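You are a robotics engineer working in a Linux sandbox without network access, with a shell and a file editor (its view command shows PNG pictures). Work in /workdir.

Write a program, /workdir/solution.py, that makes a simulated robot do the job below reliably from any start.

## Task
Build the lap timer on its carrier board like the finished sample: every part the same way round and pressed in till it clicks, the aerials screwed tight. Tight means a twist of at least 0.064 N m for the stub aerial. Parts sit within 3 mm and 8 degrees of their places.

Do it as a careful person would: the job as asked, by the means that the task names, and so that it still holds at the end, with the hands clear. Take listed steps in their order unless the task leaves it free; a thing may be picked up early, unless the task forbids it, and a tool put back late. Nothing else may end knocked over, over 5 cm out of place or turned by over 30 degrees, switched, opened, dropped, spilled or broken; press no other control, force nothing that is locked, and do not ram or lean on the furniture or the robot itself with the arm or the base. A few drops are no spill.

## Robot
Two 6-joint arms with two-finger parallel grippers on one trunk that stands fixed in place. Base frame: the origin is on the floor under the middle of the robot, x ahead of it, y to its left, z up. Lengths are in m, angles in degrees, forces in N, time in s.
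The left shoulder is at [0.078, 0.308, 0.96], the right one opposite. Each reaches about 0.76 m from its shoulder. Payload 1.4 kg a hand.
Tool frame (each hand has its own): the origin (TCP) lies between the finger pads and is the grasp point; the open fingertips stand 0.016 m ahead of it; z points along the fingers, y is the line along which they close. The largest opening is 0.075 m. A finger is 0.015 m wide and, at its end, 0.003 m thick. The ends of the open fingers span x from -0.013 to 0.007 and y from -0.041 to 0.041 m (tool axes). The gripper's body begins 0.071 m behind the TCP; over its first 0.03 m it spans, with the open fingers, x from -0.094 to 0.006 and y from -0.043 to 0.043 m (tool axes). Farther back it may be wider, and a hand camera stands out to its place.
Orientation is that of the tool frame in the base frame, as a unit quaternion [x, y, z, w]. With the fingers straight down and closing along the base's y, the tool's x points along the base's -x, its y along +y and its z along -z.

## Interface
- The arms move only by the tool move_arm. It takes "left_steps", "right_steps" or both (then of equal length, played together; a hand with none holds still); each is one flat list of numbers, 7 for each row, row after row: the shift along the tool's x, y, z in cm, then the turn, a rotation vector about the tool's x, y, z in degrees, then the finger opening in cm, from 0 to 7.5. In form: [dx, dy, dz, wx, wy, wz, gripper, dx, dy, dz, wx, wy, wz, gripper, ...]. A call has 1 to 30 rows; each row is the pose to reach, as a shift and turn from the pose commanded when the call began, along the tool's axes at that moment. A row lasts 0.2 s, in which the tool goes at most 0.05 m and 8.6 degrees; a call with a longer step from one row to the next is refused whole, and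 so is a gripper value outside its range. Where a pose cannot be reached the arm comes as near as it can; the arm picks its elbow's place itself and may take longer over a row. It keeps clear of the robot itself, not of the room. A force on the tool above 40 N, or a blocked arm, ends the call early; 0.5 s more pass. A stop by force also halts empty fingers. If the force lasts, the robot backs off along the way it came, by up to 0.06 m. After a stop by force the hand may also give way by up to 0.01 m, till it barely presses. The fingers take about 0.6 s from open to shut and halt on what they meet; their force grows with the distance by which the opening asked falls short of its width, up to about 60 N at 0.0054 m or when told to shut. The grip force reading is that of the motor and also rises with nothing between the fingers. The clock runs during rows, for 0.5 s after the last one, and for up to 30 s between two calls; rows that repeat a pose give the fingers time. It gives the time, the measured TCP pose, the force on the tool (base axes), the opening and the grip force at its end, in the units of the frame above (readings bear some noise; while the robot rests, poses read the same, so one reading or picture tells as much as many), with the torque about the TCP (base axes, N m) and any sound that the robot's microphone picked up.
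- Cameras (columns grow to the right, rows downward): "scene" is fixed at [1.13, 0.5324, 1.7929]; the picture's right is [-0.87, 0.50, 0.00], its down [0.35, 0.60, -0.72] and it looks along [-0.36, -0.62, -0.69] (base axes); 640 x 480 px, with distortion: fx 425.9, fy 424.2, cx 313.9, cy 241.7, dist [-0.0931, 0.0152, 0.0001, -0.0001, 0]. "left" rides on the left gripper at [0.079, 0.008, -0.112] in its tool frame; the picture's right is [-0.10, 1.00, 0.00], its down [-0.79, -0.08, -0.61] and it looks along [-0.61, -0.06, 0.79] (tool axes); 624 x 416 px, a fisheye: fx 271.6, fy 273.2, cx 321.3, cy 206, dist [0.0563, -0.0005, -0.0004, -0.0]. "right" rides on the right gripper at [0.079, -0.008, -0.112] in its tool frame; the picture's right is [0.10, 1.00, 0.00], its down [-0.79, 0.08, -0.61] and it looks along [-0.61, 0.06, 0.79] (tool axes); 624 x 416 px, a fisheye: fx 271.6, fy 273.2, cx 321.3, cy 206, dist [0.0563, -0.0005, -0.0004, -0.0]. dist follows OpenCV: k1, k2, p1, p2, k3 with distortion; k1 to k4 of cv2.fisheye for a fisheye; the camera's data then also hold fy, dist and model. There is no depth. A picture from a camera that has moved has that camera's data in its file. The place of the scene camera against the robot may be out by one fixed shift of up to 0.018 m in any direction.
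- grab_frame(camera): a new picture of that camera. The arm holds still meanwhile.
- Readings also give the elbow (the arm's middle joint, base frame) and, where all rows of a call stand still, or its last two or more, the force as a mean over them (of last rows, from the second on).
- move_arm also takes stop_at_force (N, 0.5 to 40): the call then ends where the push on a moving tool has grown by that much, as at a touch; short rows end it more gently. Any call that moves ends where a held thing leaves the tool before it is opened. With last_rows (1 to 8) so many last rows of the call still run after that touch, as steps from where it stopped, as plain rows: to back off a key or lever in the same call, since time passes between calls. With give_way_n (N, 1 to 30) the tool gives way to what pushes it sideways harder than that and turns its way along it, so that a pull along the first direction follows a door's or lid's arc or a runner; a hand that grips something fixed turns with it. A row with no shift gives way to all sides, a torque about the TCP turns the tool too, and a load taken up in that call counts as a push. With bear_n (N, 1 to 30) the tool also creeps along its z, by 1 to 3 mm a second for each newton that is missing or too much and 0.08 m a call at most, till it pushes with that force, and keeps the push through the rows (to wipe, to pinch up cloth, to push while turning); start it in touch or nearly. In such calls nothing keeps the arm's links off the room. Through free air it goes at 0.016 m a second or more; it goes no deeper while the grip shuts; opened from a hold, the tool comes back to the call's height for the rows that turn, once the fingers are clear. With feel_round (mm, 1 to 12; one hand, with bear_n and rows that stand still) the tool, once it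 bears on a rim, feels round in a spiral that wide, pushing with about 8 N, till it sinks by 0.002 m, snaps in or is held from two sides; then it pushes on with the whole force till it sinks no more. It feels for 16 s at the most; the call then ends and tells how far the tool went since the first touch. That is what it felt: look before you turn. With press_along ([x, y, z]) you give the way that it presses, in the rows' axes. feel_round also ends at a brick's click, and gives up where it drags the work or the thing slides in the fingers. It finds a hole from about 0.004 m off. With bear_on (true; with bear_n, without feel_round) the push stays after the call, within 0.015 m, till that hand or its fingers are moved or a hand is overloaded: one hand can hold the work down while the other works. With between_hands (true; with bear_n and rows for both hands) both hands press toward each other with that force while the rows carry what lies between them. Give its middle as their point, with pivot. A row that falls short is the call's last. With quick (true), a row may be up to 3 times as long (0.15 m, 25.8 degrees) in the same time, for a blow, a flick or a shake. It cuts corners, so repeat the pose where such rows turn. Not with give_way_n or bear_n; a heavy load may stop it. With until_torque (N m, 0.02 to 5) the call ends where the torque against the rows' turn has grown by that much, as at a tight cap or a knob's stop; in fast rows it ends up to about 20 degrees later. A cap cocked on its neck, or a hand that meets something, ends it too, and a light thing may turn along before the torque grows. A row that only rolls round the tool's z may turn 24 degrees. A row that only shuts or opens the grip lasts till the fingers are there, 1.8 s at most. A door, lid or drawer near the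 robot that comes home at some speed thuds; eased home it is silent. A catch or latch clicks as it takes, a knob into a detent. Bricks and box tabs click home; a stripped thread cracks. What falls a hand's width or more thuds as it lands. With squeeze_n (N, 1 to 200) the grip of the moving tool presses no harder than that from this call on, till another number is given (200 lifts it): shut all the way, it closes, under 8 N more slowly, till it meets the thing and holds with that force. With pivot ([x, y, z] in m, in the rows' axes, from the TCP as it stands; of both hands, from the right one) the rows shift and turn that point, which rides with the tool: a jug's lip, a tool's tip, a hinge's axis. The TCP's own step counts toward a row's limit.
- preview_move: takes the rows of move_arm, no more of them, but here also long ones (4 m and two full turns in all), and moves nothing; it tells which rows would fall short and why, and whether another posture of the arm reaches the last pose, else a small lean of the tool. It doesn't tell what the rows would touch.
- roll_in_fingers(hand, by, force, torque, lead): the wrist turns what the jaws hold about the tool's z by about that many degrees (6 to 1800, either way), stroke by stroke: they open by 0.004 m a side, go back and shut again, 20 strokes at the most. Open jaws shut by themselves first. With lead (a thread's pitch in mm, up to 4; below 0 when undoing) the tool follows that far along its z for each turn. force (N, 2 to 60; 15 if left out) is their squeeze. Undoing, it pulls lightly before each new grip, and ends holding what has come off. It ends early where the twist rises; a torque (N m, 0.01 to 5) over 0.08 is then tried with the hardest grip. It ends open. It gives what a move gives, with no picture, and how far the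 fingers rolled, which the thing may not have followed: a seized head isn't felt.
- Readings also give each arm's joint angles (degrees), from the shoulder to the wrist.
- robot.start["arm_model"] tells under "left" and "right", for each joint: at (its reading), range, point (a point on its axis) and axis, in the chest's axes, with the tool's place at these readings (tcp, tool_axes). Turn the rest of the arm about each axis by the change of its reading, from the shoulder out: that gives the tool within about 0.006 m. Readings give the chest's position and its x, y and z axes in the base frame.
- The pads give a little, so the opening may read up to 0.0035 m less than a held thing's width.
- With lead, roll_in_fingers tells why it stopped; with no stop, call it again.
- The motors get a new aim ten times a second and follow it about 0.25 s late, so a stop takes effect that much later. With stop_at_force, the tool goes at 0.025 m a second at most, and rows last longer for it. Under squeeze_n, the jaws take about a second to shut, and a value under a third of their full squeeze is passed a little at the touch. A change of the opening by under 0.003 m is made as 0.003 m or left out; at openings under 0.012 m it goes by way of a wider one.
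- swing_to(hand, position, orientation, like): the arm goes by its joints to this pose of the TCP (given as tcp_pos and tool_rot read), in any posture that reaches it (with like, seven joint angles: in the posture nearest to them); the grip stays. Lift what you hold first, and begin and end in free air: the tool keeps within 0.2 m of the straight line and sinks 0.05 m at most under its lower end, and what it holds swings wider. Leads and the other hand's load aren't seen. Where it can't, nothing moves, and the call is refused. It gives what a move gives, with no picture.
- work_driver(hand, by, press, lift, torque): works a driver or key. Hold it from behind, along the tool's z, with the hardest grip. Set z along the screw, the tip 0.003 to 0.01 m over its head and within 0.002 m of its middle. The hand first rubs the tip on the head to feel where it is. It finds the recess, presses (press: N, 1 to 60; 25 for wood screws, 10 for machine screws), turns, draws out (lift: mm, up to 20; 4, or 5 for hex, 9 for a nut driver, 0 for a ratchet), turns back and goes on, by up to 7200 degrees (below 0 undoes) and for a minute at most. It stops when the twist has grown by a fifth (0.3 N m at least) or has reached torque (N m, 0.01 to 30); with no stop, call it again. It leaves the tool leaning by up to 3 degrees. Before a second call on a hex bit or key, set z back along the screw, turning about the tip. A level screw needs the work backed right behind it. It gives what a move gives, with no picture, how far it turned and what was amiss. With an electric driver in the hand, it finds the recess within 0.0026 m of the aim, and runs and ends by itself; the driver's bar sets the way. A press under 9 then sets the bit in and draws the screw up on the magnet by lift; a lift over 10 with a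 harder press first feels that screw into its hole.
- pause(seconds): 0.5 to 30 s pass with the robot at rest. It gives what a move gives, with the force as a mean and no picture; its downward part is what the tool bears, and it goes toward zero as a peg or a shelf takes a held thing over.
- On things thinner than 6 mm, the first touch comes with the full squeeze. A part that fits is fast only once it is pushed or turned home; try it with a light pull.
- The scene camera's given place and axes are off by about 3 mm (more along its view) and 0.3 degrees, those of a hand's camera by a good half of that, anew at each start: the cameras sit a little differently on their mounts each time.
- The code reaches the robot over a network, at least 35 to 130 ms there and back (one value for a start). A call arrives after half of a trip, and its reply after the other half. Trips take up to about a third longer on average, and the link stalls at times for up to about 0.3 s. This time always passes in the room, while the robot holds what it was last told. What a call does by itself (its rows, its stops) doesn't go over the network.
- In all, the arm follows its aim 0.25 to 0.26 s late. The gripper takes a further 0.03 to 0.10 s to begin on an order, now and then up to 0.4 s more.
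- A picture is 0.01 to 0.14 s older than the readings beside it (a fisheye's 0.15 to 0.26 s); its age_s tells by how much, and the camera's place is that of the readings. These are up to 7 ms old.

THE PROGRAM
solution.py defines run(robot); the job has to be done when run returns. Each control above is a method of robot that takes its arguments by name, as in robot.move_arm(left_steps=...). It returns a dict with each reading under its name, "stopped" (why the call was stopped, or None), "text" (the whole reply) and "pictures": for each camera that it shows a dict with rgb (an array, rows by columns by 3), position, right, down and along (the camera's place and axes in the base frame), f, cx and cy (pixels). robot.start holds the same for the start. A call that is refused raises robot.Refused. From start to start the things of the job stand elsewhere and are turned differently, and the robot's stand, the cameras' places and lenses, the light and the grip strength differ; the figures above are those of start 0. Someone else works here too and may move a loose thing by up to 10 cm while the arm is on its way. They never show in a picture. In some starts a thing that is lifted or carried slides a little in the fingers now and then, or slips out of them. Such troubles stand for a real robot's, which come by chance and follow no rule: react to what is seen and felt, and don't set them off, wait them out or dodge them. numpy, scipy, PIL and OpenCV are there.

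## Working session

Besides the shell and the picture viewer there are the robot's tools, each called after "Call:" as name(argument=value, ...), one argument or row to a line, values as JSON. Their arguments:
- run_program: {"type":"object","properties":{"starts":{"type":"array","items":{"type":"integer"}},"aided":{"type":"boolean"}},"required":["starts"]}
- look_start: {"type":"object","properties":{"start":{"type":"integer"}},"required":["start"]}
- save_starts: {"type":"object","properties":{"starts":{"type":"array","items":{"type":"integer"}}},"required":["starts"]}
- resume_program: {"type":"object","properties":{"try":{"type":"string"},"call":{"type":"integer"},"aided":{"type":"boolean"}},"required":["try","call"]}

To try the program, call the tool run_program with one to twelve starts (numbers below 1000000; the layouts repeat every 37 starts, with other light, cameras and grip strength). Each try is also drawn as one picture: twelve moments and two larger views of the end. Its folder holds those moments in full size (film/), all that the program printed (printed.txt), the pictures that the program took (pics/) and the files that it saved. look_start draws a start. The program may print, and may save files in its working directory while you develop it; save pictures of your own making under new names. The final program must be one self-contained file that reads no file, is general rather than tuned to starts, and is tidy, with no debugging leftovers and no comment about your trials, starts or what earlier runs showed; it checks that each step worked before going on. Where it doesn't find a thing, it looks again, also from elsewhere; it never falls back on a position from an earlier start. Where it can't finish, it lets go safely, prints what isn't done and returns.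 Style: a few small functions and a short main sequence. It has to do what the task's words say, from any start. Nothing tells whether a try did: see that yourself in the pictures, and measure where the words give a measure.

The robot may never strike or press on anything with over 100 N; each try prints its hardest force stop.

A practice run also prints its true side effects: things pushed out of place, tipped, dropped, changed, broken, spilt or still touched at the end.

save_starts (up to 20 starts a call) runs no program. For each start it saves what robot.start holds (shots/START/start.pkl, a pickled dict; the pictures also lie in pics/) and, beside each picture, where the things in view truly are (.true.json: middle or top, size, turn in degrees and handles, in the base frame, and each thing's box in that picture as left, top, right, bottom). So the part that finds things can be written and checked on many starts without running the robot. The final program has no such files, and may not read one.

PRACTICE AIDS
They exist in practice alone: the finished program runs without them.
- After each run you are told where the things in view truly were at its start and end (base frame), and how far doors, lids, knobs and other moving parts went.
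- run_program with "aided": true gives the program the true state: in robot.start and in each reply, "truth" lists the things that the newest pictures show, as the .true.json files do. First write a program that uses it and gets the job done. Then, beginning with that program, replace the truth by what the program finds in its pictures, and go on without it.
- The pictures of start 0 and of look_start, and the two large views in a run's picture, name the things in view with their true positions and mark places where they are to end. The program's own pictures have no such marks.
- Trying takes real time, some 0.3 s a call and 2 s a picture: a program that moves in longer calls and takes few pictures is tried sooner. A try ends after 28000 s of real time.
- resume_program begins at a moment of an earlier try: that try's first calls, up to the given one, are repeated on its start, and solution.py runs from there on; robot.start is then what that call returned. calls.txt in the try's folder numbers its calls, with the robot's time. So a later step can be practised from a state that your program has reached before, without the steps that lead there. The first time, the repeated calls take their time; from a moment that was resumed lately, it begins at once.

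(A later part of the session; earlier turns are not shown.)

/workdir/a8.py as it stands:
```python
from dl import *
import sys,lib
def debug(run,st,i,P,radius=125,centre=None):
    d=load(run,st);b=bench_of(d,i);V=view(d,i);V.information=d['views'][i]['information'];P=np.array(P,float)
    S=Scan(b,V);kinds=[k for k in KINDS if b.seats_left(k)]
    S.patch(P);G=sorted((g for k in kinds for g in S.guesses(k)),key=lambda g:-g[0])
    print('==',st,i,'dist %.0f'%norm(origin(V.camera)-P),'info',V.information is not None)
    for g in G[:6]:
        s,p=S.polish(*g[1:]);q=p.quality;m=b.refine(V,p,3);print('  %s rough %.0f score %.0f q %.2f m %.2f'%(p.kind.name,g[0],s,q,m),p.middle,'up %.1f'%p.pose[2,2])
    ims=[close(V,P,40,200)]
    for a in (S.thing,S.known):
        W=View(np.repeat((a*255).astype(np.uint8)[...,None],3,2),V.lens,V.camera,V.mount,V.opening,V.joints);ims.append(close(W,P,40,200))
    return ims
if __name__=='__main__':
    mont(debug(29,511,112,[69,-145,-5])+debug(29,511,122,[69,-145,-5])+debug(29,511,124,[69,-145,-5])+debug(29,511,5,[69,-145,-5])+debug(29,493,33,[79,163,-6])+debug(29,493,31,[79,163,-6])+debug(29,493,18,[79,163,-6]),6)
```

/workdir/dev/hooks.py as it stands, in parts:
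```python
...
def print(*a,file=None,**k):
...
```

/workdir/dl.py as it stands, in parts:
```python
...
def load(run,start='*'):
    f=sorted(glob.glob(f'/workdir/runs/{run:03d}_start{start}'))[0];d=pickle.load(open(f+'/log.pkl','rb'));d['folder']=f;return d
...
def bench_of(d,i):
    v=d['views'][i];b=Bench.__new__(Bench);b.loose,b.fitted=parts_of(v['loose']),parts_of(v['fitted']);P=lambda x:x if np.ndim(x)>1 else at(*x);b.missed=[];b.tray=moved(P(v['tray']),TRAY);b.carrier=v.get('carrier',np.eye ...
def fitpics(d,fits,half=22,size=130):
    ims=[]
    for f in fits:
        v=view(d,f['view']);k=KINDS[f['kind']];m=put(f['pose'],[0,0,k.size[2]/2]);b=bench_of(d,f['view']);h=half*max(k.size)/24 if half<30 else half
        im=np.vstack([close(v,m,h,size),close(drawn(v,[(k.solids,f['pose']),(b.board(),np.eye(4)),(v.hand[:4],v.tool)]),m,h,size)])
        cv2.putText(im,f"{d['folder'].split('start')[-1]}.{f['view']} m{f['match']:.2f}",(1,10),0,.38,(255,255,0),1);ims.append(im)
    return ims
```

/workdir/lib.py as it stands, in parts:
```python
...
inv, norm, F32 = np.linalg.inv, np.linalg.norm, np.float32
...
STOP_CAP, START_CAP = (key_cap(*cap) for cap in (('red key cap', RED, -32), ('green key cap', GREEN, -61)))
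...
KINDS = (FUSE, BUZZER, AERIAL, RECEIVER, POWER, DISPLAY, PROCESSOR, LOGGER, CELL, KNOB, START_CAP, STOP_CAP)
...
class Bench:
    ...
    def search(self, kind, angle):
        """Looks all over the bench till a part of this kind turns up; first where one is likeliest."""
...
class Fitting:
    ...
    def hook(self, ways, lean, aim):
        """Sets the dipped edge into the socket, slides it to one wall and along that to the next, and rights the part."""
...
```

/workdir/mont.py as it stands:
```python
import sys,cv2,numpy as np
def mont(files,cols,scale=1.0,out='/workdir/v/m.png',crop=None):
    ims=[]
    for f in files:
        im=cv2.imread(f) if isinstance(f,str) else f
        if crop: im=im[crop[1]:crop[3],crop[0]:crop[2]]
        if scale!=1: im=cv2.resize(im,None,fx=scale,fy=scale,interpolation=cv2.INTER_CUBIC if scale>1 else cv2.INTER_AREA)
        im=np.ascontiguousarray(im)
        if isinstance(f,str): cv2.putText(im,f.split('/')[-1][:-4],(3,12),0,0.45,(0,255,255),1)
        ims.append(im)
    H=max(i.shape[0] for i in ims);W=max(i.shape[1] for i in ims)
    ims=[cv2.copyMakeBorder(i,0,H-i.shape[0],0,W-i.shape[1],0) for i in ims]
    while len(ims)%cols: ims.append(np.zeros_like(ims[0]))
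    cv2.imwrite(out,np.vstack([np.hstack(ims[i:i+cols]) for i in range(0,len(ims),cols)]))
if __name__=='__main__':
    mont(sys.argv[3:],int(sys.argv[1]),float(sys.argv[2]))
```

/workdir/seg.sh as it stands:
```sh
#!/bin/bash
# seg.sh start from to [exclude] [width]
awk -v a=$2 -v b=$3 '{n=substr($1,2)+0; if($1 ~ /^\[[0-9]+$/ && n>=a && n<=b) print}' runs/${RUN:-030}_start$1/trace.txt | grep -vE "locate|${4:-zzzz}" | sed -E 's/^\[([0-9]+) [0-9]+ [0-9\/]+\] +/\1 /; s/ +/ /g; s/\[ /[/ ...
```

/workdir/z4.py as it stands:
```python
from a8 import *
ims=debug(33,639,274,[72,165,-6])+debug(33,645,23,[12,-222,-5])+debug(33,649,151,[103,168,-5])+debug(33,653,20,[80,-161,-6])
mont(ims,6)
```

View /workdir/v/m.png

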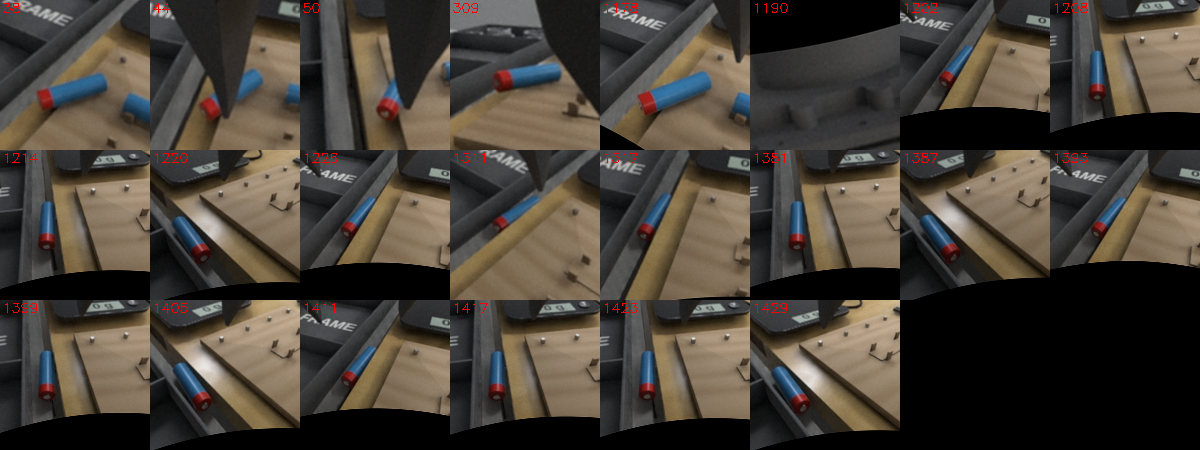

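```bash
cd /workdir && export OMP_NUM_THREADS=1; sed -i 's/b.missed=\[\];/b.missed=[];b.drags=[];/' dl.py; python z4.py
```

```text
== 639 274 dist 187 info True
  green key cap rough 16 score 26 q 0.42 m 0.66 [ 76.6  164.96  -4.36] up 0.0
  green key cap rough 16 score 26 q 0.42 m 0.66 [ 76.59 164.96  -4.36] up -0.0
  green key cap rough 16 score 19 q 0.20 m 0.69 [ 76.91 165.13  -6.27] up 1.0
== 645 23 dist 175 info False
  fuse rough 53 score 54 q 0.34 m 0.60 [  12.44 -220.22   -5.47] up 0.0
  fuse rough 51 score 53 q 0.34 m 0.65 [  10.58 -220.28   -5.14] up 0.0
  fuse rough 47 score 46 q 0.29 m 0.20 [   9.1  -218.47   -1.58] up -1.0
  fuse rough 45 score 46 q 0.28 m 0.28 [  11.45 -219.65   -1.52] up -1.0
  stub aerial rough 22 score 22 q 0.11 m 0.35 [  11.96 -225.87    3.54] up -0.1
  menu knob rough 13 score 11 q 0.06 m -0.36 [   8.15 -216.54   -3.64] up 1.0
== 649 151 dist 193 info True
  stub aerial rough 86 score 88 q 0.33 m 0.60 [ 99.56 174.34  -4.99] up 0.0
  display rough 86 score 73 q 0.24 m 0.41 [104.34 172.77  -4.52] up 1.0
  display rough 79 score 53 q 0.18 m 0.28 [ 97.4  171.32  -1.27] up 1.0
  stub aerial rough 78 score 79 q 0.31 m 0.60 [104.65 166.83  -5.11] up 0.0
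  display rough 68 score 92 q 0.31 m 0.53 [ 86.53 166.86   2.06] up 1.0
  display rough 68 score 50 q 0.18 m 0.48 [100.69 171.11  -6.96] up 1.0
== 653 20 dist 500 info True
  fuse rough 0 score -6 q -0.05 m 0.00 [ 116.81 -178.47   -5.31] up 0.0
  fuse rough 0 score -7 q -0.05 m 0.00 [ 117.02 -178.71   -5.45] up 0.0
  fuse rough 0 score -6 q -0.05 m 0.00 [ 116.95 -178.63   -5.41] up 0.0
  buzzer rough 0 score -6 q -0.05 m 0.00 [ 114.69 -175.99   -3.75] up 0.0
  buzzer rough 0 score -6 q -0.05 m 0.00 [ 114.69 -175.99   -3.75] up 0.0
  buzzer rough 0 score -6 q -0.05 m 0.00 [ 114.69 -175.99   -3.75] up 0.0
```

View /workdir/v/m.png

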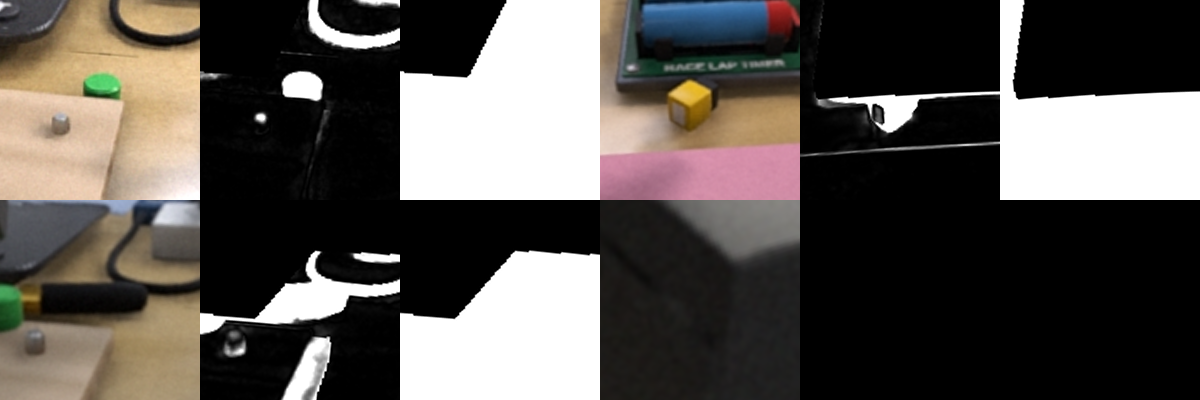

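```bash
cd /workdir && export RUN=033; ./seg.sh 649 1268 1334 "lower" 150 | sed -E 's/ raw \[[^]]*\]//' ; echo; ./seg.sh 649 288 356 "lower" 150 | sed -E 's/ raw \[[^]]*\]//'; echo; ./seg.sh 639 292 345 "lower" 150 | sed -E 's/ raw \[[^]]*\]//'
```

```text
1270 FREE True 9.9
1272 taken w13.8 slip [-1.3 0.4 -0.7 -0. 0.5 0. ]
1272 goal SEAT ('p35 y-61 l0', 'slack 10')
1275 AT [6.7 3.5 7.8 -9.5 -5.1 1.5] slip [-1.4 0.3 -0.6 -0.1 1.2 0.2] m0.80 
1278 ON [-2.4 3.9 -3.3 -8.6 -3.5 0.3] slip [-1.6 0.2 -0.5 -0.1 1.7 0.2] m0.79 want z4.1
1282 HOOKED [0.9 -1.8] [0.3 -0.7] [-2.5 2.4 -2.7 1. 1. -0.1] lean 10 elbow 42
1283 PUSH 21 False [-2. -0.4 -1.4 -0. 0.3 0. ]
1284 PUSH 28 False [-0.3 0.9 -0.9 -0.1 0.3 0.2]
1285 AT [-2.9 -0.3 -4. 0.6 0.2 0.1] slip [-1.6 0.2 -0.4 -0.1 1.3 0.2] m0.85 
1285 SITS False [2.9 -4. 0.6]
1287 FREE True 7.7
1290 AT [1.1 -0.3 8.7 -9.3 -4.5 -0. ] slip [-1.7 0.5 -0.2 -0.2 1.7 0.3] m0.81 
1293 ON [-3. 4.3 -2.9 -8.5 -3.1 0.1] slip [-1.9 0.4 -0.1 -0.2 2. 0.4] m0.81 want z4.1
1297 HOOKED [0.9 -1.8] [1.1 -2.3] [1.7 -1.2 1.4 0.3 -0.2 -0.1] lean 10 elbow 40
1298 PUSH 21 False [2.3 -2.4 3.4 -0.6 -0.5 -0.2]
1299 PUSH 28 False [3.2 -1.9 3.5 -0.7 -0.6 -0.1]
1300 AT [0.3 -3.7 0.3 0.6 -0.2 -0.1] slip [-1.7 0.3 -0.4 -0.2 1.1 0.4] m0.83 
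1300 SITS False [3.7 0.3 0.6]
1302 FREE True 6.1
1305 AT [2. -0.1 9.3 -9.2 -4.6 0.2] slip [-1.7 0.4 -0.2 -0.3 1.6 0.5] m0.81 
1308 ON [-3.7 3.7 -3.1 -8.7 -3.3 0. ] slip [-1.8 0.3 -0.2 -0.3 2.1 0.6] m0.80 want z4.1
1312 HOOKED [0.9 -1.8] [-0.4 0.9] [-6.9 7.1 -6.9 1.5 1.7 0.1] lean 10 elbow 43
1313 AT [-9.6 7. -7.7 2.1 1.9 0.1] slip [-2. 0.5 -0.1 -0.2 1.5 0.5] m0.63 
1313 SITS False [11.9 -7.7 2.8]
1315 FREE True 9.2
1318 AT [0.4 -0.8 9. -9.3 -4.5 -0. ] slip [-2. 0.6 0.1 -0.2 1.8 0.7] m0.82 
1321 ON [-1.2 4.8 -3.3 -8.4 -3.5 0.4] slip [-2. 0.1 0.2 -0.2 2.3 0.6] m0.79 want z4.1
1325 HOOKED [0.9 -1.8] [0.3 -0.7] [-1.8 1.7 -2.5 0.9 0.9 -0.1] lean 10 elbow 39
1326 PUSH 21 False [-1.4 0.3 -0.4 0. 0.3 0.1]
1327 PUSH 28 False [-0.5 0. -0.6 0.1 0.6 0.2]
1328 AT [-3. 0.7 -3.8 1. 0.9 0.4] slip [-2.1 0.2 0.2 -0.1 1.7 0.6] m0.85 
1328 SITS False [3.1 -3.8 1.3]
1330 FREE False 4.3
1333 INSTALL menu knob [-50. -93. 8.]
1333 INSTALL stub aerial [58. 81. 5.9]
1333 INSTALL red key cap [-50. -32. 4.8]
1333 INSTALL menu knob [-50. -93. 8.]
1333 INSTALL stub aerial [58. 81. 5.9]
1333 INSTALL red key cap [-50. -32. 4.8]
1333 INSTALL menu knob [-50. -93. 8.]
1334 RESULT Not done: stub aerial, red key cap, menu knob 
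1334 END 360 MB

289 FREE True 8.8
291 taken w11.6 slip [2. 0.3 -0.1 0.1 0.5 0.1]
291 goal SEAT ('p60 y15 l0', 'slack 7')
294 AT [-3.1 4.6 7.9 1.3 -5.6 0.6] slip [1.9 0.5 -0.2 0.1 1.3 0.3] m0.88 
297 ON [0.2 3.4 4.7 1.4 -5.6 0.3] slip [2.1 0.5 -0.7 0.1 1.7 0.4] m0.88 want z5.0
301 HOOKED [2. 0.4] [0.8 0.2] [-0. 1.3 4.4 0.4 0.1 -0.3] lean 5 elbow 42
302 AT [-0.6 -0.2 4.7 0.6 -0.6 -0.2] slip [2. 0.5 -0.8 0.2 2. 0.3] m0.89 
302 SITS False [0.7 4.7 0.8]
304 FREE True 10.9
307 AT [-2.1 3.6 7.8 1.7 -7.5 -0.2] slip [1.9 0.6 -0.8 0.2 2.3 0.5] m0.88 
310 ON [-0.5 2.3 4.8 1.9 -7.9 0.3] slip [2.3 0.6 -1.4 0.3 2.3 0.7] m0.88 want z5.1
314 HOOKED [2. 0.4] [2.5 0.5] [2.2 1.4 3.2 0.1 0.2 -0.3] lean 8 elbow 39
315 AT [1.4 0.3 4.8 0.2 -0.5 -0.1] slip [2.1 0.5 -1.4 0.4 2.4 0.6] m0.90 
315 SITS False [1.5 4.8 0.5]
317 FREE True 6.6
320 AT [-2.4 1.5 5.8 1.7 -7.4 -0.2] slip [2.1 0.5 -1.4 0.4 2.6 0.8] m0.89 
323 ON [-0.4 2.8 4.7 1.8 -7.9 0.2] slip [2.4 0.7 -2. 0.5 2.7 0.9] m0.88 want z5.1
327 HOOKED [2. 0.4] [-1. -0.2] [-3.9 0.6 -0.6 0.3 0.8 -0.6] lean 8 elbow 42
328 AT [-3.9 -0.1 0.5 0.5 0.3 -0.4] slip [2.4 0.7 -1.9 0.7 2.8 0.7] m0.90 
328 SITS False [3.9 0.5 0.6]
330 FREE True 6.8
333 AT [-3.2 2.6 5.8 1.9 -7.4 -0.1] slip [2.3 0.5 -1.9 0.8 3. 0.9] m0.88 
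336 ON [0.1 3.3 4.8 1.7 -8. 0.3] slip [2.6 0.8 -2.4 0.8 2.9 1. ] m0.87 want z5.1
340 HOOKED [2. 0.4] [0.8 0.2] [-3.3 2.6 -0.6 0.8 1.1 -0.6] lean 8 elbow 42
341 AT [-4.1 0.2 0.4 1. 0.6 -0.4] slip [2.5 0.9 -2.3 1. 3. 0.9] m0.91 
341 SITS False [4.1 0.4 1.2]
343 FREE True 8.6
343 ABANDON w11.6 [40.1 21.7 48.9]
345 FREE False 4.8
347 FREE False 5.6
349 FREE True 8.0
349 goal stage (([-106.3, -6.5, -5.2]), 'p-30 y-150 l-0', 'slack 17')
355 TROUBLE the aerial did not go onto its stud 

292 FREE True 9.9
294 taken w11.3 slip [-1. 0.1 -1. 0.4 0.7 -0.6]
294 goal SEAT ('p65 y15 l0', 'slack 7')
297 AT [-1.7 3.5 7.8 2. -6.3 -0.4] slip [-1.3 0.2 -1.1 0.4 1.5 -0.7] m0.87 
300 ON [0.2 3.3 4.5 1.5 -5.8 0.3] slip [-1.2 0.3 -1.6 0.5 2.1 -0.9] m0.87 want z5.0
304 HOOKED [2. 0.4] [0.8 0.2] [-0.1 -0.1 3.7 0.5 0.4 -0.5] lean 5 elbow 42
305 AT [-0.3 -0.3 4.4 -0.1 0.5 -0.2] slip [-1.1 0.4 -1.7 0.3 1.8 -0.7] m0.87 
305 SITS False [0.4 4.4 0.5]
307 FREE True 6.3
310 AT [-1.2 1.6 7.7 1.9 -7.8 -0.3] slip [-1.1 0.3 -1.6 0.2 2.1 -0.5] m0.88 
313 ON [-0.3 3.1 4.5 2. -7.9 0.1] slip [-0.8 0.3 -2.6 0.1 2.4 -0.5] m0.87 want z5.1
317 HOOKED [2. 0.4] [2.5 0.6] [1. 0.7 3.6 0.3 0.3 -0.4] lean 8 elbow 42
318 AT [-0.1 -0. 4.4 -0.4 0.7 -0.2] slip [-0.6 0.3 -2.6 -0.1 1.5 -0.3] m0.87 
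318 SITS False [0.1 4.4 0.8]
320 FREE True 8.6
323 AT [-1.5 2.1 7.4 1.3 -4.9 -0.4] slip [-0.7 0.2 -2.6 -0.2 1.8 -0.3] m0.87 
326 ON [-0.1 2.9 4.4 1.2 -4.9 0.1] slip [-0.5 0.2 -3.2 -0.2 1.9 -0.4] m0.86 want z5.0
330 HOOKED [2. 0.4] [-1. -0.2] [-2.6 2.3 -1.8 0.5 0.9 -0.2] lean 5 elbow 43
331 AT [-2.8 2.9 -1.1 -0. 1.6 0.3] slip [-0.2 0.3 -3.1 -0.3 1.1 -0.3] m0.87 
331 SITS False [4. -1.1 1.6]
333 FREE True 7.0
336 AT [-3.4 -0.9 7.2 1.1 -4.5 -0.7] slip [-0.3 0.1 -3.1 -0.4 0.9 -0.2] m0.87 
339 ON [-0.1 3.2 4.3 1.3 -5.3 -0. ] slip [-0. 0.1 -3.9 -0.5 1.2 -0.2] m0.86 want z5.0
343 HOOKED [2. 0.4] [0.8 0.2] [-0.8 0.1 3.2 0.2 0. -0.2] lean 5 elbow 45
344 AT [-0.7 0.9 4.4 -0.2 0.2 0.2] slip [0.2 0.1 -3.8 -0.6 0.6 -0.2] m0.87 
344 SITS False [1.1 4.4 0.3]
```

```bash
cd /workdir && export OMP_NUM_THREADS=1; sed -i 's/(b.board(),np.eye(4)),(v.hand/(b.board(),b.carrier),(v.hand/' dl.py; cat > z1.py <<'E'
from dl import *
ims=[]
for st,ns in ((649,(1272,1275,1278,1285,1300,1313)),(651,(1220,1223,1230,1238,1245))):
  d=load(33,st)
  for n in ns:
    i=next(i for i,v in enumerate(d['views']) if v['n']>=n);f=[f for f in d['fits'] if f['view']==i and KINDS[f['kind']] is STOP_CAP]
    ims+=fitpics(d,[max(f,key=lambda f:f['match'])],30,210)
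mont(ims,6)
E
python z1.py; cat > z5.py <<'E'
import re,glob
for f in sorted(glob.glob('runs/03[03]_start*/trace.txt')):
    kind=None;out=[]
    for l in open(f):
        if 'INSTALL' in l: kind=l.split('INSTALL ')[1].split(' [')[0]
        if kind and 'cap' in kind:
            if 'goal SEAT' in l: out.append('\n'+f.split('/')[1]+' '+kind[:3]+' '+l.split("('")[-1].split("'")[0].strip())
            elif re.search(r'\] +ON ',l): v=re.search(r'ON \[([^]]*)',l).group(1).split();out.append(f'ON {v[2]}')
            elif 'PUSH' in l and 'True' in l: out.append('!')
            elif 'SITS' in l and 'REV' not in l and out and out[-1].startswith('ON'): out.append('z'+l.split('[')[-1].split()[1])
    print(' '.join(out),end='')
E
python z5.py
```

```text
030_start562 gre p25 y-28 l0 ON 3.9 ! 
030_start562 red p30 y-73 l0 ON 2.8 !
030_start566 gre p-15 y85 l0 ON 4.1 ! 
030_start566 red p-10 y89 l0 ON 1.7 !
030_start571 gre p30 y-53 l0 ON 3.5 !
030_start574 gre p5 y-120 l0 ON 3.6 ! 
030_start574 red p0 y51 l0 ON 3.5 z-0.1
030_start577 gre p-10 y147 l0 ON -0.5 
030_start577 gre p-40 y150 l0 ON 2.2 z4.9 ON 3.4 z4.2 ON 3.9 z7.1 ON 4.1 z7.7 
030_start577 gre p50 y75 l0 ON 3.9 z4.2 ON 4. z4.3 ON 4. z4.5 ON 4. z4.5
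030_start581 gre p25 y-74 l0 ON 3.6 ! 
030_start581 red p25 y-85 l0 ON 3. !
030_start585 gre p0 y125 l0 ON 1.5 ! 
030_start585 red p30 y-62 l0 ON 3.4 !
030_start588 gre p0 y45 l0 ON 3.1 ! 
030_start588 red p5 y-93 l0 ON 1.4 !
033_start631 gre p0 y-77 l0 ON 3.1 ! 
033_start631 red p0 y84 l0 ON -1. !
033_start632 gre p5 y-16 l0 ON 3.7 ! 
033_start632 red p0 y-88 l0 ON 1.7 !
033_start637 gre p30 y-48 l0 ON 3.8 ! 
033_start637 red p30 y-79 l0 ON 3.5 !
033_start639 red p40 y-33 l0 ON 6.1 !
033_start642 gre p0 y132 l0 ON 1.8 ! 
033_start642 red p25 y-89 l0 ON 4. !
033_start649 gre p40 y-44 l0 ON 6.6 ! 
033_start649 red p35 y-61 l0 ON -3.3 z-4. ON -2.9 z0.3 ON -3.1 z-7.7 ON -3.3 z-3.8
033_start651 gre p60 y-11 l0 
033_start651 gre p-5 y139 l0 ON 3. z1. ON 3.8 z10.2 
033_start651 gre p15 y37 l0 
033_start651 gre p25 y80 l0 ON 3.9 ! 
033_start651 red p0 y77 l0 ON -0.1 z-4.3 ON -2.8 z0.2
033_start653 gre p30 y72 l0 ON 3.1 ! 
033_start653 red p25 y60 l0 ON 3.1 !
033_start662 gre p5 y-146 l0 ON 1.7 z-0.5 ! 
033_start662 red p5 y-88 l0 ON 3.9 !
```

View /workdir/v/m.png

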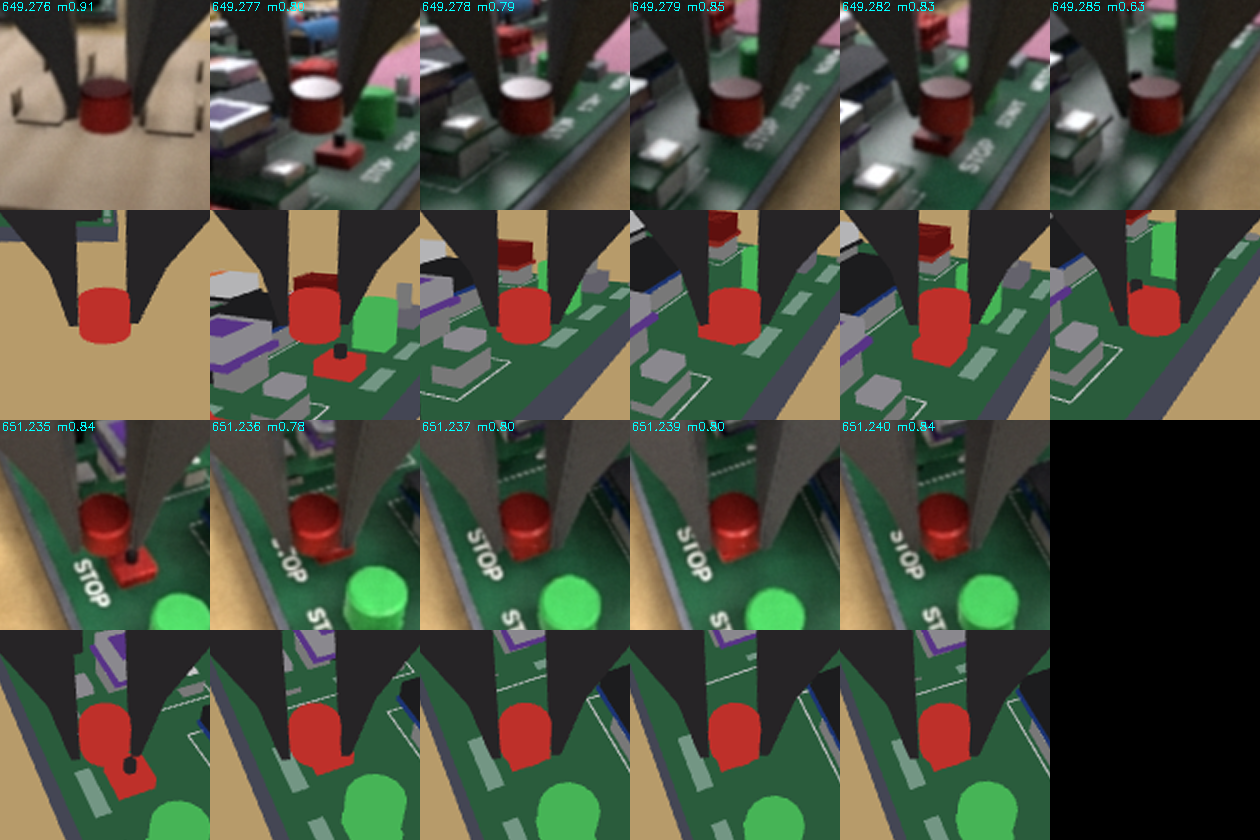

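```bash
cd /workdir && cat > z6.py <<'E'
import re,glob,numpy as np
rows=[]
for f in sorted(glob.glob('runs/03[03]_start*/trace.txt')):
    kind=None;cur=None
    for l in open(f):
        if 'INSTALL' in l: kind=l.split('INSTALL ')[1].split(' [')[0]
        if kind!='stub aerial': continue
        if '  take ' in l or '] take' in l: tk=l
        if 'goal SEAT' in l and 'None' not in l:
            p=int(re.search(r"p(-?\d+)",l.split("('")[-1]).group(1));z=re.search(r'aerial \[([^]]*)',tk).group(1).split()
            cur=[p,f.split('start')[1][:3],'@%s,%s,%s'%tuple('%.0f'%float(x) for x in z)];rows.append(cur);hook=None
        elif 'HOOKED' in l: hook=np.array(re.search(r'HOOKED \[([^]]*)',l).group(1).split(),float);hook/=np.linalg.norm(hook)
        elif re.search(r'\] +AT ',l) and hook is not None:
            v=np.array(re.search(r'AT \[([^]]*)',l).group(1).split(),float);cur.append('(%.1f %.1f z%.1f)'%(v[:2]@hook*np.sign(hook[0]),v[1]*hook[0]-v[0]*hook[1],v[2])+('+' if hook[0]>0 else '-'));hook=None
ok=[r for r in rows if len(r)==4]
for p in sorted({r[0] for r in ok}): print(p,' '.join(r[3].split()[0][1:]+r[3][-1] for r in ok if r[0]==p))
for r in sorted(rows):
    if len(r)>4: print(*r)
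E
python z6.py
```

```text
-40 -1.7+ -1.7+ -1.8+ -0.1+
10 2.6+
50 -0.5+ -0.0+ -0.4+ -1.3+ -0.3+ -0.3+ -0.4+ 1.2+ 1.7+ 0.0+ 1.3+ 1.6+ 0.3+ 0.7+ 0.3+ 0.4+ 0.9+ 0.1+ -2.8+ -0.4+ 1.2+ 0.8+ -0.3+ 0.6+ 1.1+ -1.0+ -1.1+
55 0.3+ 0.4+ -0.2+ 0.5+ 0.0+
60 -1.3- 1.4+ 0.7- 2.6- 0.6- 0.7+ -1.1- 0.5+ 0.4- 0.8- 0.4+ 1.4- 1.2+ 0.7- 0.8- 1.1- 0.7-
65 0.6- 1.1- 1.7- -1.0+ -0.6+ -1.2- 2.7+ 0.8- 0.3- 1.8- 1.6- -1.3- 1.9- 1.6+ 3.2- 1.1- 1.2-
-35 631 @-145,25,-5 (-2.1 -3.8 z-0.3)+ (-2.4 7.3 z-0.5)- (0.7 6.3 z9.6)-
50 572 @-138,-60,-5 (16.3 -4.0 z24.8)+ (20.9 -1.2 z15.6)-
50 632 @-130,-4,-5 (-1.8 -0.4 z4.8)+ (0.2 0.2 z2.3)-
50 642 @-120,29,-5 (-1.0 -0.2 z4.8)+ (0.9 -0.0 z2.2)-
50 645 @-84,-288,20 (-0.2 0.4 z4.5)+ (2.2 0.0 z2.0)-
55 567 @-80,-197,1 (-0.9 -1.0 z4.4)+ (1.9 0.0 z1.9)-
55 572 @-128,94,-5 (11.8 -7.0 z16.4)+ (-6.2 -15.7 z0.6)- (12.6 -10.9 z18.8)- (9.0 -14.0 z18.9)-
55 572 @-162,217,-5 (-7.1 15.4 z1.0)+ (14.2 9.5 z16.2)- (-10.5 4.3 z-5.2)+ (-3.8 -15.3 z0.6)-
55 639 @-96,-385,1 (-1.7 -0.4 z4.9)+ (-1.7 0.1 z2.3)-
55 653 @-49,-397,1 (-0.4 0.6 z4.5)+ (-0.7 -0.1 z2.4)-
60 562 @-138,113,-5 (-0.2 -0.4 z4.8)+ (1.4 -0.0 z2.2)+
60 562 @-161,154,-5 (-0.6 -0.5 z4.7)+ (1.3 0.1 z2.1)-
60 567 @-72,-197,1 (0.2 -0.2 z4.7)+ (0.8 -0.0 z2.2)+
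60 569 @-112,-55,-5 (-12.1 3.8 z-2.6)+ (-3.0 2.2 z-5.1)+
60 577 @-87,286,4 (-1.2 0.6 z4.8)+ (1.3 0.2 z2.3)-
60 639 @-129,84,-5 (0.2 -0.3 z4.9)+ (1.9 -0.1 z2.4)-
60 643 @-111,-55,-5 (-0.2 0.1 z4.5)+ (1.4 0.1 z2.1)-
60 643 @-128,-49,-5 (-0.3 0.8 z4.9)+ (1.6 0.0 z2.3)-
60 643 @-128,-57,-5 (0.5 -3.3 z4.5)+ (1.1 -0.8 z4.5)+ (-4.5 2.8 z-0.7)+ (-0.9 -1.2 z4.6)+
60 645 @-12,161,5 (2.1 -2.0 z4.4)- (-0.2 -1.1 z4.5)+ (2.3 0.1 z2.0)-
60 645 @-98,-386,0 (-4.8 -0.4 z3.1)- (3.1 0.2 z4.8)+ (-2.8 -1.1 z4.6)+ (-1.9 0.3 z2.5)+
60 649 @-145,-43,-4 (-1.4 -0.5 z4.6)+ (1.5 0.0 z2.1)-
60 649 @-78,164,5 (-0.6 -0.1 z4.7)+ (1.4 0.0 z4.8)+ (-3.8 0.7 z0.5)+ (-4.0 1.0 z0.4)+
65 569 @-104,68,-5 (-1.1 0.4 z5.0)+ (1.6 1.2 z4.9)+ (-4.9 0.3 z0.5)+
65 572 @3,312,5 (3.4 -8.8 z16.4)+ (5.5 -9.3 z17.6)+ (3.9 -0.1 z2.0)+
65 579 @-117,19,-5 (-4.0 7.6 z-6.2)- (2.2 0.1 z4.9)+ (-4.3 -0.6 z0.3)+
65 639 @-156,298,-5 (-0.4 -0.2 z4.4)+ (-0.1 0.0 z4.4)+ (-2.2 3.4 z-1.1)+ (-0.5 1.0 z4.4)+
```

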